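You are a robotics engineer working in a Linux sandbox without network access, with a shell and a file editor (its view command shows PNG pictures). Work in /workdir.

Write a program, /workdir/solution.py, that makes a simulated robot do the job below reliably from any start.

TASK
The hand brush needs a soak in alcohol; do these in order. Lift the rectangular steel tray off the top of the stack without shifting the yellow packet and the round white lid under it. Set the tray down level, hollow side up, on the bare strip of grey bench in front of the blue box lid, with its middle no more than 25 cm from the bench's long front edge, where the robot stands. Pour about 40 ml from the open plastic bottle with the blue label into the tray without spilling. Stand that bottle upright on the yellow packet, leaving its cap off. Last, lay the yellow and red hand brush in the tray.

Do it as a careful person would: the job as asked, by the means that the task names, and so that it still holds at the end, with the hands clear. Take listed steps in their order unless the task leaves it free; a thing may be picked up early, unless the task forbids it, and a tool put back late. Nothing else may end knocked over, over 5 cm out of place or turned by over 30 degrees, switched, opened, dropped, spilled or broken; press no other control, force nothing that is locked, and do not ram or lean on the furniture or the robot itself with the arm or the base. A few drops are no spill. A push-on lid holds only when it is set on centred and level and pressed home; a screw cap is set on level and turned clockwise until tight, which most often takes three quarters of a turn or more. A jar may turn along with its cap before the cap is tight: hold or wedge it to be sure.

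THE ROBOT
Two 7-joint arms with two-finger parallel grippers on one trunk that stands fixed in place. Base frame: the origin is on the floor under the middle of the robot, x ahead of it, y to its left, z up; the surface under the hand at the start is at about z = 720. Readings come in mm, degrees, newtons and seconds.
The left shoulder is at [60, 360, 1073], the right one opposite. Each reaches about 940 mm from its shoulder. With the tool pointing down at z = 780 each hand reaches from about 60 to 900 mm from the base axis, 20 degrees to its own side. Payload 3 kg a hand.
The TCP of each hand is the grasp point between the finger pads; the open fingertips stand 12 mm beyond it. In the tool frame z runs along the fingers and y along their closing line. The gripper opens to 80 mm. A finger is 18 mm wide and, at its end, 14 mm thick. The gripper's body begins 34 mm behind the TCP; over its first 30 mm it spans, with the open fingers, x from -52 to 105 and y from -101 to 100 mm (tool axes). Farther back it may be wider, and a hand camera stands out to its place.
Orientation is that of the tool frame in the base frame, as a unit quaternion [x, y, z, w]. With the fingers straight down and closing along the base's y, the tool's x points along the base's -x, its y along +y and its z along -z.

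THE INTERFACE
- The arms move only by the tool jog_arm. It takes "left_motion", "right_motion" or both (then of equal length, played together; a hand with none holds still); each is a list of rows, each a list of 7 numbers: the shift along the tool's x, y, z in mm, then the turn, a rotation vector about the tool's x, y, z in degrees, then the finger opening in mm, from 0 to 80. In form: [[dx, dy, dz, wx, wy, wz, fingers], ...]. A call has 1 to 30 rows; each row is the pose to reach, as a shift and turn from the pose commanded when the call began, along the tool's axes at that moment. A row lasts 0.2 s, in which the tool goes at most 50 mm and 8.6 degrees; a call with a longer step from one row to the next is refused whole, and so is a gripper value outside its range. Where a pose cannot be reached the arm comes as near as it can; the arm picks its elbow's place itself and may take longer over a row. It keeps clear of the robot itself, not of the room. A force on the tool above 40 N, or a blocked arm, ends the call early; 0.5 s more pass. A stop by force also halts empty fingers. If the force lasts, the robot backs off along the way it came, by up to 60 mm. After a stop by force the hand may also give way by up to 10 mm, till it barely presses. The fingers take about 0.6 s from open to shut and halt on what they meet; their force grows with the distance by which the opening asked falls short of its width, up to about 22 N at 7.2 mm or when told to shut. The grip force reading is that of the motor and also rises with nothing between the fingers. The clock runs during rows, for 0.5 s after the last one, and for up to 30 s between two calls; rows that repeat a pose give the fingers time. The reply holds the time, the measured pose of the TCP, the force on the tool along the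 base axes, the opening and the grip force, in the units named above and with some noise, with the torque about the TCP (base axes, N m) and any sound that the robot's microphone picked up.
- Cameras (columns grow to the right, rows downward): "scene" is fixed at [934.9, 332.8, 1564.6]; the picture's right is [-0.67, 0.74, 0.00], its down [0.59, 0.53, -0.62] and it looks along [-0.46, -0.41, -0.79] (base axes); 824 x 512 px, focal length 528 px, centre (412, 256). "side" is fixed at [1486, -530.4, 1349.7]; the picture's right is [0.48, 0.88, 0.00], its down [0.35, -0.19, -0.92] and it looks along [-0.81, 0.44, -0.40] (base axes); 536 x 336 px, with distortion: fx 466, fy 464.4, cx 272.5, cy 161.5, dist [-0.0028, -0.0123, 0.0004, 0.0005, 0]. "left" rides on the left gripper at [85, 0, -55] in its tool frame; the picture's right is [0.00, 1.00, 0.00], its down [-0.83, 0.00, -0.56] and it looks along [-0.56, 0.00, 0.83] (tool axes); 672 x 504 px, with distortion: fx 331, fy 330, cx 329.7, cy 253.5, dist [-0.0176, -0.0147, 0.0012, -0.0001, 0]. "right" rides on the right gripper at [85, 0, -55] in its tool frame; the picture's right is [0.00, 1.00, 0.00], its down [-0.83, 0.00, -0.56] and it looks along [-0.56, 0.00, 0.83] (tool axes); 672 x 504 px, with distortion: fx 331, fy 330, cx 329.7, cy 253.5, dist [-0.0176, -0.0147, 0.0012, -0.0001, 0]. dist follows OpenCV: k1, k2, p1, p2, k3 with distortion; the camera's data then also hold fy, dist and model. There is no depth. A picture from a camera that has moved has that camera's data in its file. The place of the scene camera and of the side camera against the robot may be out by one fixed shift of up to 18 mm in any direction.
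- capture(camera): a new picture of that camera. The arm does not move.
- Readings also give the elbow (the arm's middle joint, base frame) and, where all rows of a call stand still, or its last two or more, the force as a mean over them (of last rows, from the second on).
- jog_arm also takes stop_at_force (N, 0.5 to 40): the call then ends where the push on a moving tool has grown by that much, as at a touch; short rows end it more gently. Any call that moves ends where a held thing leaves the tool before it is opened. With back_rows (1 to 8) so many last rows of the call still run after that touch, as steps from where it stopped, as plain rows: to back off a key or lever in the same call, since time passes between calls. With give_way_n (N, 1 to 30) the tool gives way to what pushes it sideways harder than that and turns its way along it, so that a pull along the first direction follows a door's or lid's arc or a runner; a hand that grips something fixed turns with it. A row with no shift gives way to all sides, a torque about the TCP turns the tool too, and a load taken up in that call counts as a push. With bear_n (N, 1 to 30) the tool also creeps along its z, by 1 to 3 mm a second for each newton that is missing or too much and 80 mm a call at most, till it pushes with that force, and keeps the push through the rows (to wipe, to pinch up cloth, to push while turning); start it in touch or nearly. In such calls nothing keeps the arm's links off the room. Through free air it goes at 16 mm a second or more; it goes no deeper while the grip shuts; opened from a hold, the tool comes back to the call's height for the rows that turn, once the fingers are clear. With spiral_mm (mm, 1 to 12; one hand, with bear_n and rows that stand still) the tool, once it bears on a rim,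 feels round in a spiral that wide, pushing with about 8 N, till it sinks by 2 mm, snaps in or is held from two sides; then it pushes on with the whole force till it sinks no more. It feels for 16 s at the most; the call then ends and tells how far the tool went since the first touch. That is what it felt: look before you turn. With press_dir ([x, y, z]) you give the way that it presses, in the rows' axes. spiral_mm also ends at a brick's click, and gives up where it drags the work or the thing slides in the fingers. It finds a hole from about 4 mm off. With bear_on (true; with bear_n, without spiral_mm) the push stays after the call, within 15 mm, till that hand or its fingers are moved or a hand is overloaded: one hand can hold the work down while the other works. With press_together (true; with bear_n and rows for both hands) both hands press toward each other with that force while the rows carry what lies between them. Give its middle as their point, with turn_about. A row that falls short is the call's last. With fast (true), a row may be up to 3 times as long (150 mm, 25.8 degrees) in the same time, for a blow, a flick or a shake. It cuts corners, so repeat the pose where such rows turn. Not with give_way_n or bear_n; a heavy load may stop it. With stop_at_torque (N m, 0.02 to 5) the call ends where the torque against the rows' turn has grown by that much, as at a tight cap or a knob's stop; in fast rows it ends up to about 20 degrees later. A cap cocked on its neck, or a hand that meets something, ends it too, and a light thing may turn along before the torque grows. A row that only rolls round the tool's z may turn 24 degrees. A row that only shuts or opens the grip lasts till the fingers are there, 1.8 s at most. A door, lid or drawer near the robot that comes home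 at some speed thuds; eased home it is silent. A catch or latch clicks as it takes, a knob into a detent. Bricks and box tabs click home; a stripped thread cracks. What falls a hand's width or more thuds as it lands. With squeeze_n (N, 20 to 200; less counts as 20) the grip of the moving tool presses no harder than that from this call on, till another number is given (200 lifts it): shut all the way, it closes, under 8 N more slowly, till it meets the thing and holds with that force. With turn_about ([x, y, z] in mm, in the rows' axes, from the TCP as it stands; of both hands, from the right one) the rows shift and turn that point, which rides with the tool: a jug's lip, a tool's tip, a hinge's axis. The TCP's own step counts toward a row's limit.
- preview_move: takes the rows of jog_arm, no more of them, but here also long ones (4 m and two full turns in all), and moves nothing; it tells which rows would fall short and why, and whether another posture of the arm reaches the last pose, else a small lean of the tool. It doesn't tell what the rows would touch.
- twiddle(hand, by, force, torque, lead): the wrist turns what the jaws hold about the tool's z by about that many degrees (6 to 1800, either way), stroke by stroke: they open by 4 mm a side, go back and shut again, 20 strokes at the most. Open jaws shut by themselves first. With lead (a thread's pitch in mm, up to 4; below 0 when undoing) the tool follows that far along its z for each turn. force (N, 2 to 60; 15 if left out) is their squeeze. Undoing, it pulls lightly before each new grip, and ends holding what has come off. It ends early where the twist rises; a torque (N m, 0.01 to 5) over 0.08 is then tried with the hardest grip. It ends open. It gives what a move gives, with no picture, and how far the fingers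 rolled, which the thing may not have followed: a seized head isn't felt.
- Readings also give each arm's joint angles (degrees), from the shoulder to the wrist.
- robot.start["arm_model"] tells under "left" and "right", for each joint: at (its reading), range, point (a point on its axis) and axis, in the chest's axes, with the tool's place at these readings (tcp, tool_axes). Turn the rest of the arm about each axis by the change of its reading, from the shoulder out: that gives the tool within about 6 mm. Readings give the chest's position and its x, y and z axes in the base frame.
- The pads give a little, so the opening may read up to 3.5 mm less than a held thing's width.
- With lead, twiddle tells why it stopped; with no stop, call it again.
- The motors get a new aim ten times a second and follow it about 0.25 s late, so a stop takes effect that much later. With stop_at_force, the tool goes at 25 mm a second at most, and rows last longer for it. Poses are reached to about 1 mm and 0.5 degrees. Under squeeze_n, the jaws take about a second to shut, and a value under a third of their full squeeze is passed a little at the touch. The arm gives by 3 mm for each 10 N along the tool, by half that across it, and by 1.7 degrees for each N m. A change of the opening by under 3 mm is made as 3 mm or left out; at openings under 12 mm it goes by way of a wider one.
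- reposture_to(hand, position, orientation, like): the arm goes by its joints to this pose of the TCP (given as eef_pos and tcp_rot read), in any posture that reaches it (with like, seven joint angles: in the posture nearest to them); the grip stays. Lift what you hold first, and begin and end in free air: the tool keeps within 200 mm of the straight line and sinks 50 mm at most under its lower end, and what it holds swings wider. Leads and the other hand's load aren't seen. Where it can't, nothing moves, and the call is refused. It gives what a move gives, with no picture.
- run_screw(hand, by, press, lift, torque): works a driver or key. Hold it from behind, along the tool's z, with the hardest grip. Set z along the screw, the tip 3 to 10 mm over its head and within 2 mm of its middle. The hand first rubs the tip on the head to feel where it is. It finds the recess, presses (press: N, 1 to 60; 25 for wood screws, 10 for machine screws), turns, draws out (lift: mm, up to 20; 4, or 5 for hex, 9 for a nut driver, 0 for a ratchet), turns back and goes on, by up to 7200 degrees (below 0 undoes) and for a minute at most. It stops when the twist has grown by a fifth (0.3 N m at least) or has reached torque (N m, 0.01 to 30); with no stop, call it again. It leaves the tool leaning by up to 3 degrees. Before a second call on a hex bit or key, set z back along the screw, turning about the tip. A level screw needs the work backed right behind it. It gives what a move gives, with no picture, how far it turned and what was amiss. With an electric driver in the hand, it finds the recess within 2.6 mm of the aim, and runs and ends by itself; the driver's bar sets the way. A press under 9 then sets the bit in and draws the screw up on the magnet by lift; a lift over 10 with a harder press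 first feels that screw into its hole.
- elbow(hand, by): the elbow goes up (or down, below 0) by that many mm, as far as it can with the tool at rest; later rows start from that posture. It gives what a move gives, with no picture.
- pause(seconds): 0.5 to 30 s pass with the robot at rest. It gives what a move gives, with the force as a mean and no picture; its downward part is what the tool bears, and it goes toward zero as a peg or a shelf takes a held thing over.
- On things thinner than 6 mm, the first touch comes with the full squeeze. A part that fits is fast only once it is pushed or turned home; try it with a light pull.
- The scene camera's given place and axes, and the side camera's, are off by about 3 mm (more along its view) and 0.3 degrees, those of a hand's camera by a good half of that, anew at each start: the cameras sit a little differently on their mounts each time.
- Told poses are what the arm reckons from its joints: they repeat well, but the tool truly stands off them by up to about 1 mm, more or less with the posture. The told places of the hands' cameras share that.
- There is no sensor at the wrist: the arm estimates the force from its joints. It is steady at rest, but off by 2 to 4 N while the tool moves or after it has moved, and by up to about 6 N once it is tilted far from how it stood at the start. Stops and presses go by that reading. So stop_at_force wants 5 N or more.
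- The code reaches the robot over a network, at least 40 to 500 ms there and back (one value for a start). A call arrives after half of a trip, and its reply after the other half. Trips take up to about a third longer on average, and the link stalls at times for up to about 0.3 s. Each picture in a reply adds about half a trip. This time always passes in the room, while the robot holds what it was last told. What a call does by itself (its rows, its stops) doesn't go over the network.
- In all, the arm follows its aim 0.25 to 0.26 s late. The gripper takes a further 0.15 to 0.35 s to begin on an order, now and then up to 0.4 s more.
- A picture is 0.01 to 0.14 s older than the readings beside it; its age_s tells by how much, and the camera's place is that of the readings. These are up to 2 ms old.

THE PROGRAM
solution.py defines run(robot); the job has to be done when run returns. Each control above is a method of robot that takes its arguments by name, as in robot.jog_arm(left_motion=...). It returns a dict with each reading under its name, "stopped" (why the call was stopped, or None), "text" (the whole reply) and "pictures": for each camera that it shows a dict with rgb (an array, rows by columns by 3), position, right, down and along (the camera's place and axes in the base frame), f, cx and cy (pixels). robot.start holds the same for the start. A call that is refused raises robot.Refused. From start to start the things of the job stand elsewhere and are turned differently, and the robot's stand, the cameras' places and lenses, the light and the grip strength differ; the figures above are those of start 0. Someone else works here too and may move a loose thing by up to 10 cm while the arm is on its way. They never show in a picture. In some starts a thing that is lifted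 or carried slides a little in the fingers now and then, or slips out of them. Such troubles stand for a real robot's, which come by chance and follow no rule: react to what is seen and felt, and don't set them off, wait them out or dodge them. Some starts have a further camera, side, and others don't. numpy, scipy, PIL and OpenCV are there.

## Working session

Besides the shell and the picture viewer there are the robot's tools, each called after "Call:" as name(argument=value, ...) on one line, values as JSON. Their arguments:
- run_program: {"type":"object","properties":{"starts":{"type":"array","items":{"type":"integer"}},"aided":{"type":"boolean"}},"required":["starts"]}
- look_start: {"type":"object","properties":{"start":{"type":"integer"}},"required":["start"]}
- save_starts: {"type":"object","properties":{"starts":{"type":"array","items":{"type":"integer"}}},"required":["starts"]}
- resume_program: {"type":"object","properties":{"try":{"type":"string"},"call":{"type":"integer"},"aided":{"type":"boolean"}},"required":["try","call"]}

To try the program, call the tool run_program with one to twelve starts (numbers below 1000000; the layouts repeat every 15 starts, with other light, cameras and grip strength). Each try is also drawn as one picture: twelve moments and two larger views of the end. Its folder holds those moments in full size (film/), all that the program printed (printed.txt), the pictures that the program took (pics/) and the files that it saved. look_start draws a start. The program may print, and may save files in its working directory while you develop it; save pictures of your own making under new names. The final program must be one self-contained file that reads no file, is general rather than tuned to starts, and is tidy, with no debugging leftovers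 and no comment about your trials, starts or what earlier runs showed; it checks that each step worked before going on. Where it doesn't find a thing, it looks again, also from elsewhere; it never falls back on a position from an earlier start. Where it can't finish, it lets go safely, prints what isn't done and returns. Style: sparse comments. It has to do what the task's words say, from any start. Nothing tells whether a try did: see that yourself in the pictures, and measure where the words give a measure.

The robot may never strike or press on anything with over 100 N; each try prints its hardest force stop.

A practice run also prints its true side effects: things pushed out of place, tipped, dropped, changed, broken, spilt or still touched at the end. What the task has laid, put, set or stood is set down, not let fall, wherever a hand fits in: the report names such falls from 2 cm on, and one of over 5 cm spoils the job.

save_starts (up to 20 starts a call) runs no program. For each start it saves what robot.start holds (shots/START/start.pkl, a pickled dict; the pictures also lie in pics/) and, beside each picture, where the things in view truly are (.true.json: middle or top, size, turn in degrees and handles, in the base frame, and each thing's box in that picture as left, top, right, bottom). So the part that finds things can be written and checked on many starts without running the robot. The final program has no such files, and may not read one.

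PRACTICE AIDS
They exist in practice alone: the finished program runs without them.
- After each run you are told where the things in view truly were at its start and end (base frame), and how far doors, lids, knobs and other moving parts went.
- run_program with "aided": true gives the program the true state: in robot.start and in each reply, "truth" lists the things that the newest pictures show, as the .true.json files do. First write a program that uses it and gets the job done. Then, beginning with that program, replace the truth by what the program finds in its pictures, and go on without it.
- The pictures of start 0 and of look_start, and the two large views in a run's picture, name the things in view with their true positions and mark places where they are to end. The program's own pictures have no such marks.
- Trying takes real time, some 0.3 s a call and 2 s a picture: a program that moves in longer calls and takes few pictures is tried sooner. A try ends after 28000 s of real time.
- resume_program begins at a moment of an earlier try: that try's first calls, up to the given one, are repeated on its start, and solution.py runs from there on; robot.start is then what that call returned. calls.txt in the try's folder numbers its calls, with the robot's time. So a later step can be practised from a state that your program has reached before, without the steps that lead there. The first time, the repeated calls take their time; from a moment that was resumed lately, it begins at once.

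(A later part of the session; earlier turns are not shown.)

```bash
cd /workdir; mkdir -p v; python3 -c "
import cv2,numpy as np
for k in range(3):
    ims=[cv2.imread(f'shots/{s}/pics/000_scene.png') for s in range(k*6,k*6+6)]
    for i,im in enumerate(ims): cv2.putText(im,str(k*6+i),(10,30),0,1,(0,0,255),2)
    cv2.imwrite(f'v/sc{k}.png',np.vstack([np.hstack(ims[i:i+2]) for i in (0,2,4)]))
"
```

```text
(no output)
```

View /workdir/v/sc0.png

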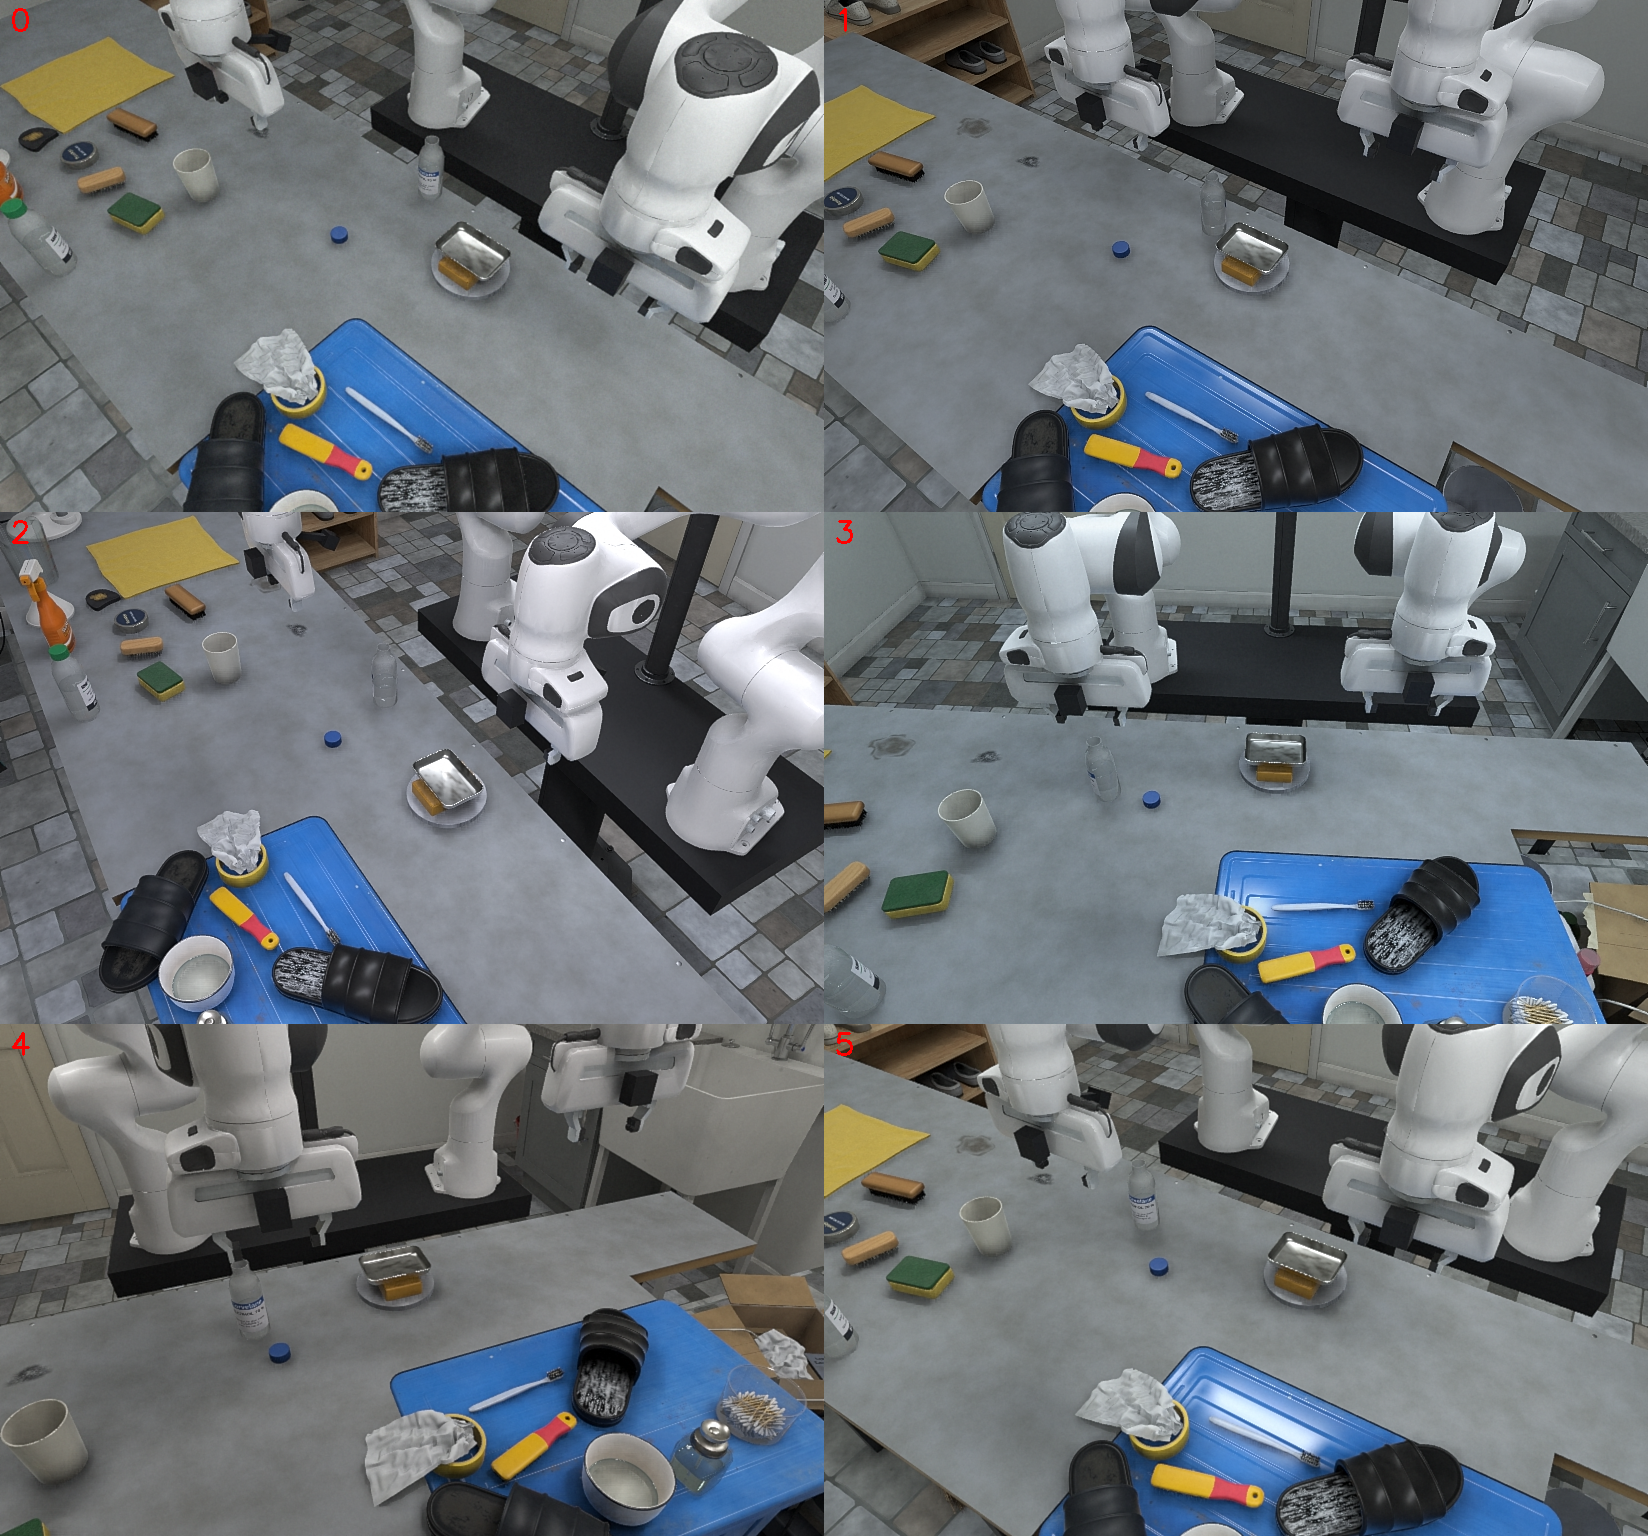

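View /workdir/v/sc1.png

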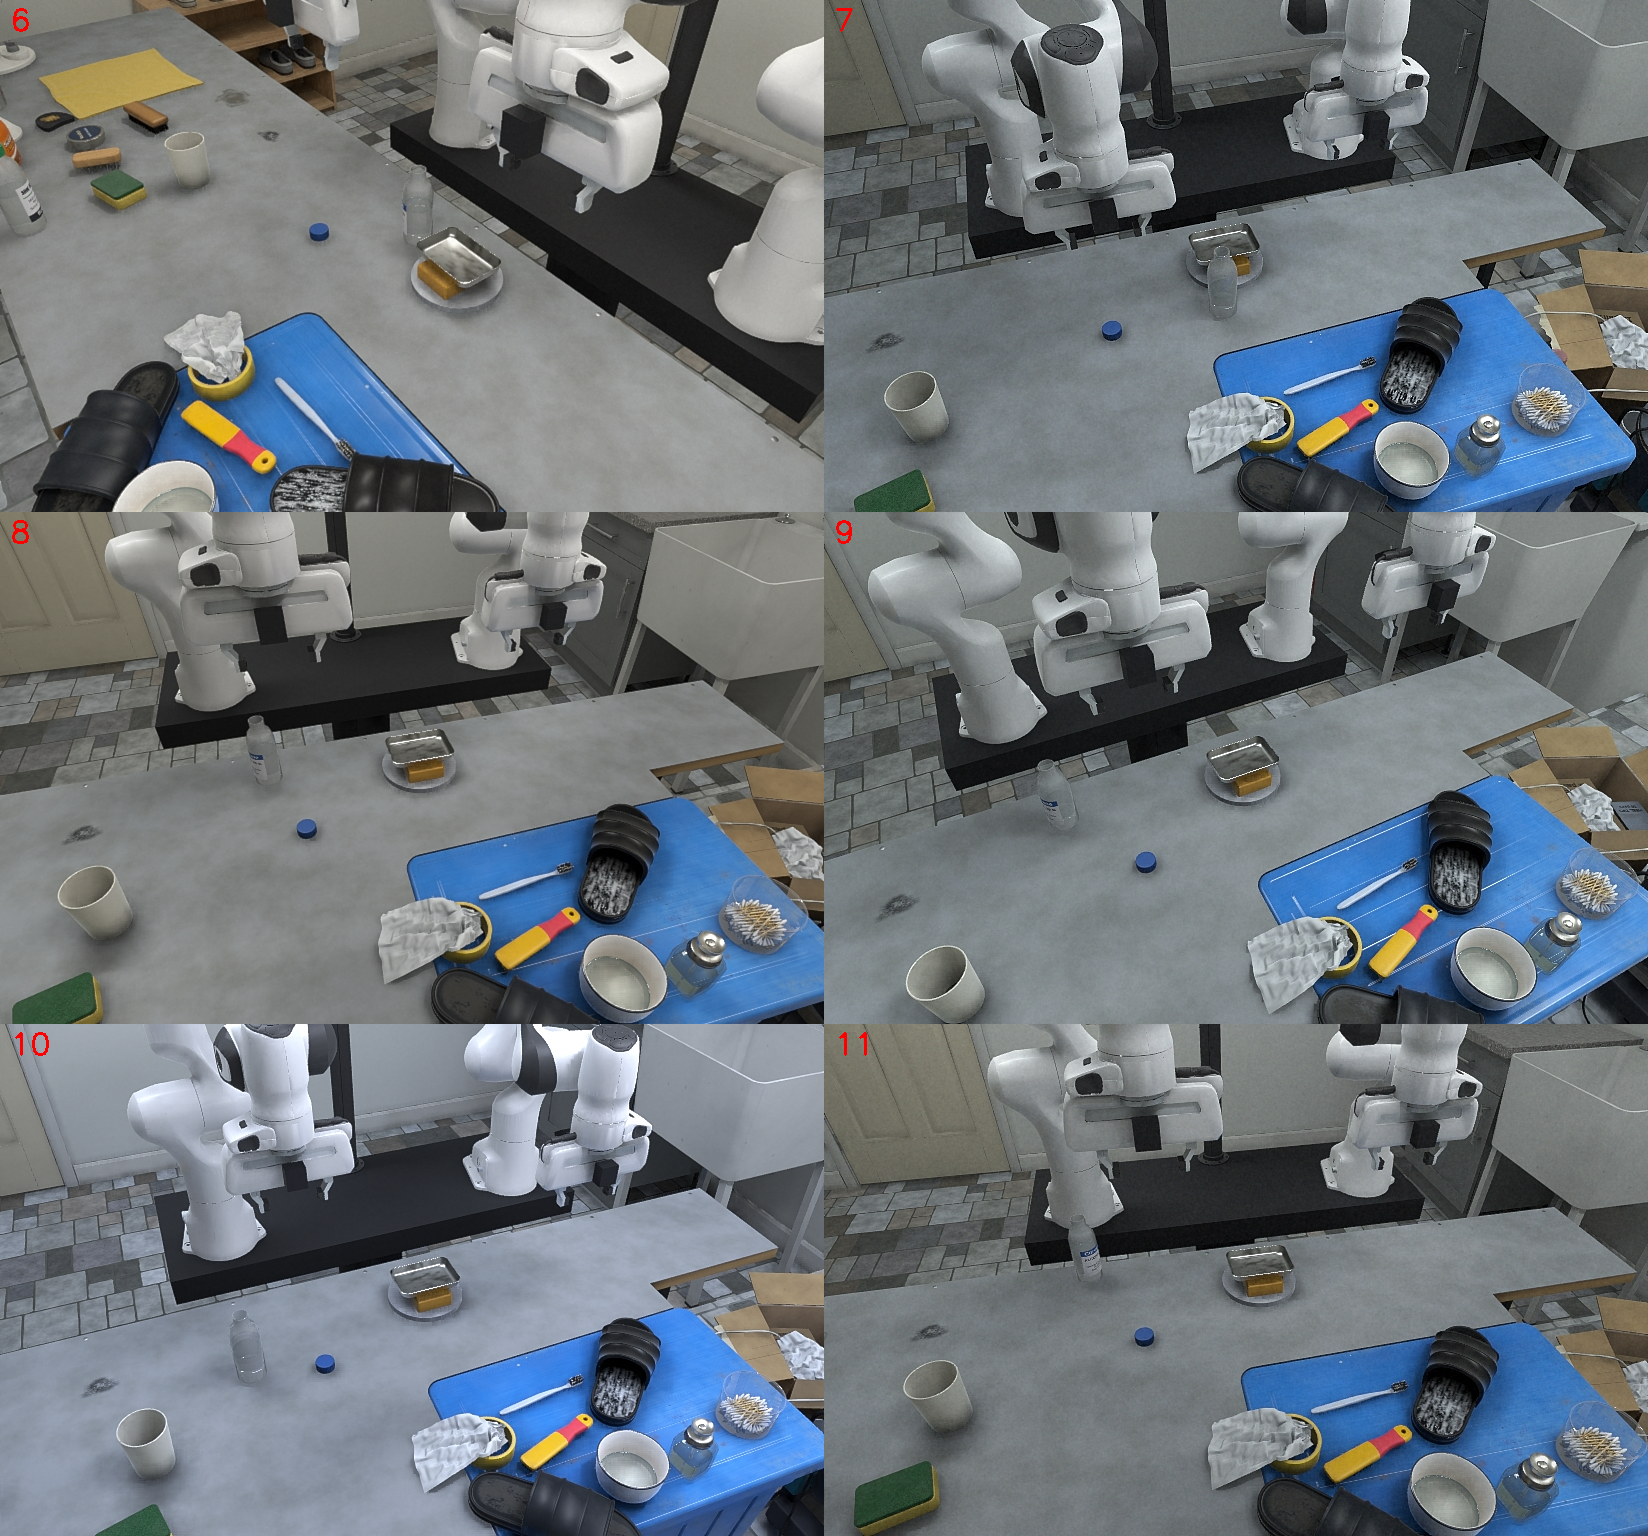

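```bash
cd /workdir; python3 -c "
import cv2,numpy as np,json
rows=[]
def crop(s,name,cam='scene',r=55,z=4):
    im=cv2.imread(f'shots/{s}/pics/000_{cam}.png')
    for t in json.load(open(f'shots/{s}/pics/000_{cam}.true.json'))['things']:
        if t['name']==name:
            b=t['box'];cx=(b[0]+b[2])/2;cy=(b[1]+b[3])/2
            c=cv2.getRectSubPix(im,(2*r,2*r),(cx,cy))
            return cv2.resize(c,None,fx=z,fy=z,interpolation=cv2.INTER_CUBIC)
    return np.zeros((2*r*z,2*r*z,3),np.uint8)
b=[crop(s,'alcohol refill bottle',r=50,z=3) for s in range(20)]
cv2.imwrite('v/b.png',np.vstack([np.hstack(b[i:i+5]) for i in range(0,20,5)]))
"
```

```text
(no output)
```

View /workdir/v/b.png

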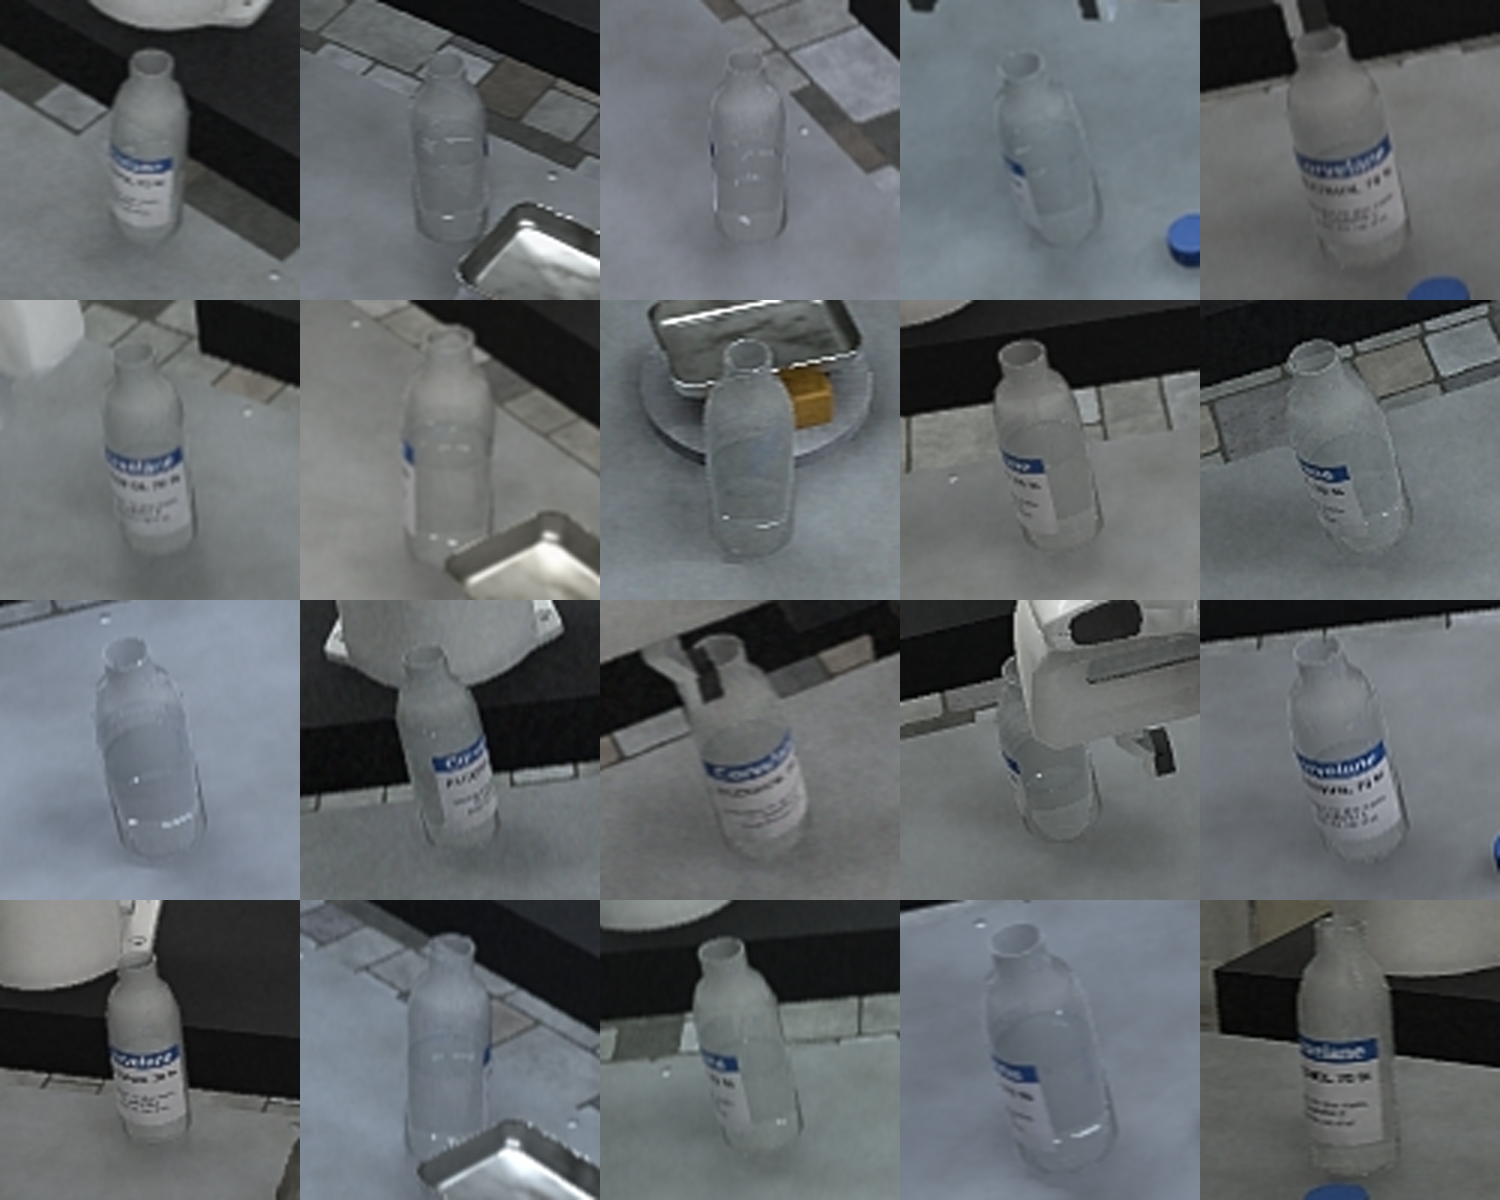

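```bash
mkdir -p /workdir/dev; cd /workdir; cat > dev/base.py <<'EOF'
import math
import numpy as np
import cv2
from scipy.spatial.transform import Rotation as Rot


def unit(v):
    v = np.asarray(v, float)
    return v / np.linalg.norm(v)


def rot(axis, deg):
    return Rot.from_rotvec(unit(axis) * math.radians(deg)).as_matrix()


DOWN = np.array([[-1.0, 0, 0], [0, 1, 0], [0, 0, -1]])


def tool(heading, pitch):
    """pitch 0: fingers down, camera behind; pitch>0 fingers swing toward heading (camera below); <0 away (camera above)"""
    return rot([0, 0, 1], heading) @ rot([0, 1, 0], -pitch) @ DOWN


class Bot:
    def __init__(self, robot):
        self.r = robot
        self.s = robot.start
        self.grip = {h: self.s[h + '_gripper_width'] for h in ('left', 'right')}
        self.grip = {h: min(80, v) for h, v in self.grip.items()}

    def pose(self, h):
        return np.array(self.s[h + '_eef_pos']), Rot.from_quat(self.s[h + '_tcp_rot']).as_matrix()

    def rows(self, h, p, R, g=None, step=40, turn=8):
        p0, R0 = self.pose(h)
        d = R0.T @ (np.asarray(p, float) - p0)
        w = np.degrees(Rot.from_matrix(R0.T @ R).as_rotvec())
        n = max(1, math.ceil(np.linalg.norm(d) / step), math.ceil(np.linalg.norm(w) / turn))
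        g = self.grip[h] if g is None else g
        return [[*(d * k / n), *(w * k / n), g] for k in range(1, n + 1)]

    def go(self, h, p, R, g=None, step=40, turn=8, **kw):
        if g is not None:
            self.grip[h] = g
        while True:
            rows = self.rows(h, p, R, g, step, turn)
            self.s = self.r.jog_arm(**{h + '_motion': [[float(x) for x in r] for r in rows[:30]]}, **kw)
            if len(rows) <= 30 or self.s['stopped']:
                break
        print(h, 'go', np.round(p), '->', self.s[h + '_eef_pos'], self.s['stopped'], self.s[h + '_joint angles'], self.s[h + '_wrist_force'], self.s[h + '_torque'], self.s[h + '_gripper_width'], list(self.s['pictures']))
        return self.s

    def cap(self, c):
        self.s = self.r.capture(camera=c)
        return self.s['pictures'][c]
EOF
cat > dev/ex1.py <<'EOF'

def run(robot):
    b = Bot(robot)
    print(robot.start['truth'])
    b.go('left', [400, 0, 900], DOWN)
    print(b.s['text'])
    b.cap('left')
    print(b.s['text'])
    b.go('left', [400, 0, 830], DOWN)
    b.cap('left')
    b.go('left', [380, 30, 830], tool(-90, 0))
    b.cap('left')
    b.go('left', [380, 130, 830], tool(-90, 20))
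    b.cap('left')
    b.go('left', [400, 130, 950], DOWN)
    b.go('left', [800, 62, 900], DOWN)
    b.cap('left')
    b.go('left', [800, 62, 830], DOWN)
    b.cap('left')
    b.go('left', [500, 300, 1000], DOWN)
    for k in range(4):
        s = robot.pause(seconds=2)
        print(s['text'])
    b.go('right', [400, -300, 1050], DOWN)
    b.cap('right')
    b.go('right', [300, -200, 950], DOWN)
    b.cap('right')
    print(robot.preview_move(right_motion=b.rows('right', [300, -350, 950], tool(-90, -90), step=200, turn=30))['text'])
EOF
cat dev/base.py dev/ex1.py > solution.py
```

```text
(no output)
```

Call:
run_program(starts=[0], aided=true)

```text
start 0: the program crashed; ended at 2 s after 2 calls; force stops 0; side effects: none; picture: runs/002_start0/film.png
truly, at the start (base frame, mm): steel dish for used swabs middle [380.0, 0.0, 771.0], turned -90.0 degrees; bench front top [378.0, 170.0, 720.0], turned -90.0 degrees; alcohol refill bottle middle [275.0, -195.0, 795.0], turned 88.0 degrees; yellow taped packet middle [380.0, 0.0, 747.0], turned -90.0 degrees; yellow hand brush middle [820.0, 62.0, 732.0], turned -73.0 degrees; blue screw cap middle [500.0, -250.0, 728.0], turned -90.0 degrees; black right sandal middle [716.0, 259.0, 760.0], turned 136.0 degrees; cream brush cup middle [610.0, -570.0, 768.0], turned -90.0 degrees; white wipe middle [775.0, -91.0, 750.0], its own corners [[769.0, -13.0, 747.0], [708.0, -155.0, 721.0], [822.0, -179.0, 720.0], [794.0, -19.0, 744.0]], 58% lying open; pale blue toothbrush middle [715.0, 91.0, 727.0], turned 95.0 degrees
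truly, at the end (base frame, mm): steel dish for used swabs middle [380.0, 0.0, 771.0], turned -90.0 degrees; bench front top [378.0, 170.0, 720.0], turned -90.0 degrees; alcohol refill bottle middle [275.0, -195.0, 795.0], turned 88.0 degrees; yellow taped packet middle [380.0, 0.0, 747.0], turned -90.0 degrees; yellow hand brush middle [820.0, 62.0, 732.0], turned -73.0 degrees; white pail lid middle [380.0, 0.0, 726.0], turned -90.0 degrees; blue screw cap middle [500.0, -250.0, 728.0], turned -90.0 degrees; pale blue toothbrush middle [715.0, 91.0, 727.0], turned 95.0 degrees; white wipe middle [775.0, -91.0, 750.0], its own corners [[769.0, -13.0, 747.0], [708.0, -155.0, 721.0], [822.0, -179.0, 720.0], [794.0, -19.0, 744.0]], 58% lying open; yellow tape roll middle [780.0, -48.0, 735.0], turned -50.0 degrees; cream brush cup middle [610.0, -570.0, 768.0], turned -90.0 degrees; black right sandal middle [716.0, 259.0, 760.0], turned 136.0 degrees
728.0], 'size': [35.0, 35.0, 17.0], 'yaw': -90.0, 'tilt': 0, 'foot_top_z': [720.0, 737.0]}, {'name': 'black right sandal', 'centre': [716.0, 259.0, 760.0], 'size': [270.0, 108.0, 79.0], 'yaw': 136.0, 'tilt': 0, 'foot_top_z': [720.0, 799.0]}, {'name': 'cream brush cup', 'centre': [610.0, -570.0, 768.0], 'size': [76.0, 74.0, 95.0], 'yaw': -90.0, 'tilt': 0, 'foot_top_z': [720.0, 815.0]}, {'name': 'white wipe', 'centre': [775.0, -91.0, 750.0], 'corners': [[805.0, -38.0, 745.0], [765.0, -16.0, 748.0], [708.0, -155.0, 721.0], [822.0, -179.0, 720.0]], 'top_z': 772.0, 'own_corners': [[769.0, -13.0, 747.0], [708.0, -155.0, 721.0], [822.0, -179.0, 720.0], [794.0, -19.0, 744.0]], 'lies_open': 0.58}, {'name': 'pale blue toothbrush', 'centre': [715.0, 91.0, 727.0], 'size': [177.0, 12.0, 15.0], 'yaw': 95.0, 'tilt': 0, 'foot_top_z': [720.0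, 735.0]}]
left go [400   0 900] -> [399.4, 0.3, 900.7] None [21.2, 7.8, 25.1, 138.2, -6.1, 34.9, 51.0] [2.0, 2.0, 0.9] [-0.25, 0.11, -0.02] 80.1 []
time: 2.4
left_eef_pos: [399.4, 0.3, 900.7]
left_tcp_rot: [0.001, 1.0, 0.002, 0.001]
left_wrist_force: [2.0, 2.0, 0.9]
left_torque: [-0.25, 0.11, -0.02]
left_gripper_width: 80.1
left_gripper_force: 0.1
left_joint angles: [21.2, 7.8, 25.1, 138.2, -6.1, 34.9, 51.0]
left_elbow: [156.1, 284.9, 1376.1]
right_eef_pos: [607.6, -298.1, 1080.2]
right_tcp_rot: [0.0, 1.0, 0.0, 0.0]
right_wrist_force: [0.7, 0.0, 0.8]
right_torque: [-0.02, 0.04, -0.04]
right_gripper_width: 80.1
right_gripper_force: 0.1
right_joint angles: [5.6, 0.2, 0.8, 116.9, 0.0, 62.9, 6.4]
right_elbow: [143.0, -351.1, 1389.1]
left joints allow a turn about the tool's z of: [290.0, -70.0]
chest position: [-0.1, 0.6, 1073.2]
chest axes: [[1.0, 0.0, 0.0001], [0.0, 1.0, -0.0002], [-0.0001, 0.0002, 1.0]]
taken
Traceback (most recent call last):
  File "solution.py", line 64, in run
    b.go('left', [400, 0, 830], DOWN)
    ~~~~^^^^^^^^^^^^^^^^^^^^^^^^^^^^^
  File "solution.py", line 46, in go
    rows = self.rows(h, p, R, g, step, turn)
  File "solution.py", line 35, in rows
    p0, R0 = self.pose(h)
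             ~~~~~~~~~^^^
  File "solution.py", line 32, in pose
    return np.array(self.s[h + '_eef_pos']), Rot.from_quat(self.s[h + '_tcp_rot']).as_matrix()
                    ~~~~~~^^^^^^^^^^^^^^^^
KeyError: 'left_eef_pos'
```

```bash
cd /workdir; python3 - <<'EOF'
s=open('dev/base.py').read()
s=s.replace("""        self.s = self.r.capture(camera=c)
        return self.s['pictures'][c]""","""        self.c = self.r.capture(camera=c)
        return self.c['pictures'][c]""")
open('dev/base.py','w').write(s)
s=open('dev/ex1.py').read()
s=s.replace("    print(robot.start['truth'])\n","").replace("    print(b.s['text'])\n","").replace("print(s['text'])","print(s['left_wrist_force'],s['left_torque'],s['right_wrist_force'],s['right_torque'])")
open('dev/ex1.py','w').write(s)
EOF
cat dev/base.py dev/ex1.py > solution.py
```

```text
(no output)
```

Call:
run_program(starts=[0])

```text
start 0: the program ran to its end; ended at 32 s after 23 calls; force stops 0; side effects: none; picture: runs/003_start0/film.png
truly, at the start (base frame, mm): steel dish for used swabs middle [380.0, 0.0, 771.0], turned -90.0 degrees; bench front top [378.0, 170.0, 720.0], turned -90.0 degrees; alcohol refill bottle middle [275.0, -195.0, 795.0], turned 88.0 degrees; yellow taped packet middle [380.0, 0.0, 747.0], turned -90.0 degrees; yellow hand brush middle [820.0, 62.0, 732.0], turned -73.0 degrees; blue screw cap middle [500.0, -250.0, 728.0], turned -90.0 degrees; black right sandal middle [716.0, 259.0, 760.0], turned 136.0 degrees; cream brush cup middle [610.0, -570.0, 768.0], turned -90.0 degrees; white wipe middle [775.0, -91.0, 750.0], its own corners [[769.0, -13.0, 747.0], [708.0, -155.0, 721.0], [822.0, -179.0, 720.0], [794.0, -19.0, 744.0]], 58% lying open; pale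 blue toothbrush middle [715.0, 91.0, 727.0], turned 95.0 degrees
truly, at the end (base frame, mm): steel dish for used swabs middle [380.0, 0.0, 771.0], turned -90.0 degrees; bench front top [378.0, 170.0, 720.0], turned -90.0 degrees; alcohol refill bottle middle [275.0, -195.0, 795.0], turned 88.0 degrees; yellow taped packet middle [380.0, 0.0, 747.0], turned -90.0 degrees; yellow hand brush middle [820.0, 62.0, 732.0], turned -73.0 degrees; blue screw cap middle [500.0, -250.0, 728.0], turned -90.0 degrees; white pail lid middle [380.0, 0.0, 726.0], turned -90.0 degrees; black right sandal middle [716.0, 259.0, 760.0], turned 136.0 degrees; pale blue toothbrush middle [715.0, 91.0, 727.0], turned 95.0 degrees
truly, parts that move: steel pump dish slides from 0 (shut) to 6 (open) mm: -0 at the start, -0 to -0 on the way, -0 at the end
left go [400   0 900] -> [399.0, -0.3, 900.3] None [21.2, 7.9, 25.1, 138.2, -6.2, 34.9, 51.2] [1.7, 2.1, 0.6] [-0.26, 0.07, -0.03] 80.1 []
left go [400   0 830] -> [399.9, -0.3, 829.9] None [24.0, 18.4, 20.8, 137.8, -15.0, 25.7, 57.2] [-0.5, -0.4, -0.1] [-0.14, -0.14, 0.04] 80.1 []
left go [380  30 830] -> [380.7, 29.9, 830.5] None [4.3, 17.2, 37.6, 143.9, -24.7, 24.4, -26.4] [1.2, -0.5, -1.2] [-0.16, -0.14, 0.16] 80.1 []
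left go [380 130 830] -> [379.9, 129.7, 829.6] None [-42.9, 20.8, 65.6, 162.6, -10.2, 1.2, -60.2] [-0.9, -1.4, 0.6] [0.07, -0.12, -0.22] 80.1 []
left go [400 130 950] -> [400.2, 130.9, 950.4] None [-109.1, 15.5, 141.5, 152.1, -14.1, 41.2, 44.5] [-0.9, 0.3, 0.3] [-0.03, -0.22, -0.04] 80.1 []
left go [800  62 900] -> [800.1, 62.0, 899.8] None [-141.5, -68.3, 140.1, 44.0, 37.5, 76.4, 11.3] [-1.0, 0.2, 1.0] [-0.1, -0.28, -0.15] 80.1 []
left go [800  62 830] -> [799.6, 60.7, 831.2] None [-141.2, -75.8, 136.9, 41.7, 43.7, 73.4, 10.4] [-0.4, 1.6, 0.1] [-0.3, -0.19, -0.13] 80.1 []
left go [ 500  300 1000] -> [500.4, 301.6, 998.4] None [-61.5, -31.0, 67.1, 141.9, 35.2, 56.7, -18.9] [1.2, 1.0, -1.0] [-0.32, -0.01, -0.09] 80.1 []
[1.4, 1.0, -0.9] [-0.4, 0.04, -0.06] [-0.6, -1.0, -1.1] [0.03, -0.14, 0.12]
[1.4, 1.0, -0.9] [-0.4, 0.04, -0.06] [-0.5, -1.0, -1.1] [0.03, -0.13, 0.12]
[1.3, 1.0, -0.9] [-0.39, 0.03, -0.05] [-0.4, -1.0, -1.1] [0.03, -0.13, 0.12]
[1.4, 1.0, -0.8] [-0.4, 0.03, -0.06] [-0.5, -1.0, -1.1] [0.03, -0.14, 0.12]
right go [ 400 -300 1050] -> [399.9, -300.6, 1048.9] None [7.3, -35.5, 2.5, 155.7, 1.7, 59.7, 8.5] [0.0, -1.2, -0.6] [0.02, -0.23, 0.13] 80.1 []
right go [ 300 -200  950] -> [299.6, -200.0, 950.7] None [21.0, -38.8, 16.3, 172.8, 13.9, 45.7, 24.2] [-2.3, -2.2, -1.4] [0.17, -0.17, 0.06] 80.1 []
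every row is in reach
```

```bash
cd /workdir; ls runs/003_start0 runs/003_start0/pics; cat runs/003_start0/calls.txt | cut -c1-150 | head -8; cat > dev/mont.py <<'EOF'
import sys,cv2,numpy as np,os
out=sys.argv[1];cols=int(sys.argv[2]);sc=float(sys.argv[3]);fs=sys.argv[4:]
ims=[]
for f in fs:
    im=cv2.imread(f);im=cv2.resize(im,None,fx=sc,fy=sc,interpolation=cv2.INTER_AREA if sc<1 else cv2.INTER_CUBIC)
    cv2.putText(im,os.path.basename(f)[:-4],(5,18),0,0.6,(0,0,255),2);ims.append(im)
H=max(i.shape[0] for i in ims);W=max(i.shape[1] for i in ims)
ims=[cv2.copyMakeBorder(i,0,H-i.shape[0],0,W-i.shape[1],0) for i in ims]
while len(ims)%cols: ims.append(ims[0]*0)
cv2.imwrite(out,np.vstack([np.hstack(ims[i:i+cols]) for i in range(0,len(ims),cols)]))
EOF
python3 dev/mont.py v/m.png 2 1 $(ls runs/003_start0/pics/*.png | grep -v 000_)
```

```text
runs/003_start0:
calls.txt
film
film.png
pics
printed.txt
solution.py

runs/003_start0/pics:
000_left.json
000_left.png
000_right.json
000_right.png
000_scene.json
000_scene.png
000_side.json
000_side.png
002_left.json
002_left.png
004_left.json
004_left.png
007_left.json
007_left.png
009_left.json
009_left.png
013_left.json
013_left.png
015_left.json
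015_left.png
024_right.json
024_right.png
027_right.json
027_right.png
1 2.4 s jog_arm
2 2.4 s capture
3 3.4 s jog_arm
4 3.5 s capture
5 6.5 s jog_arm
6 6.6 s capture
7 7.7 s jog_arm
8 7.8 s capture
```

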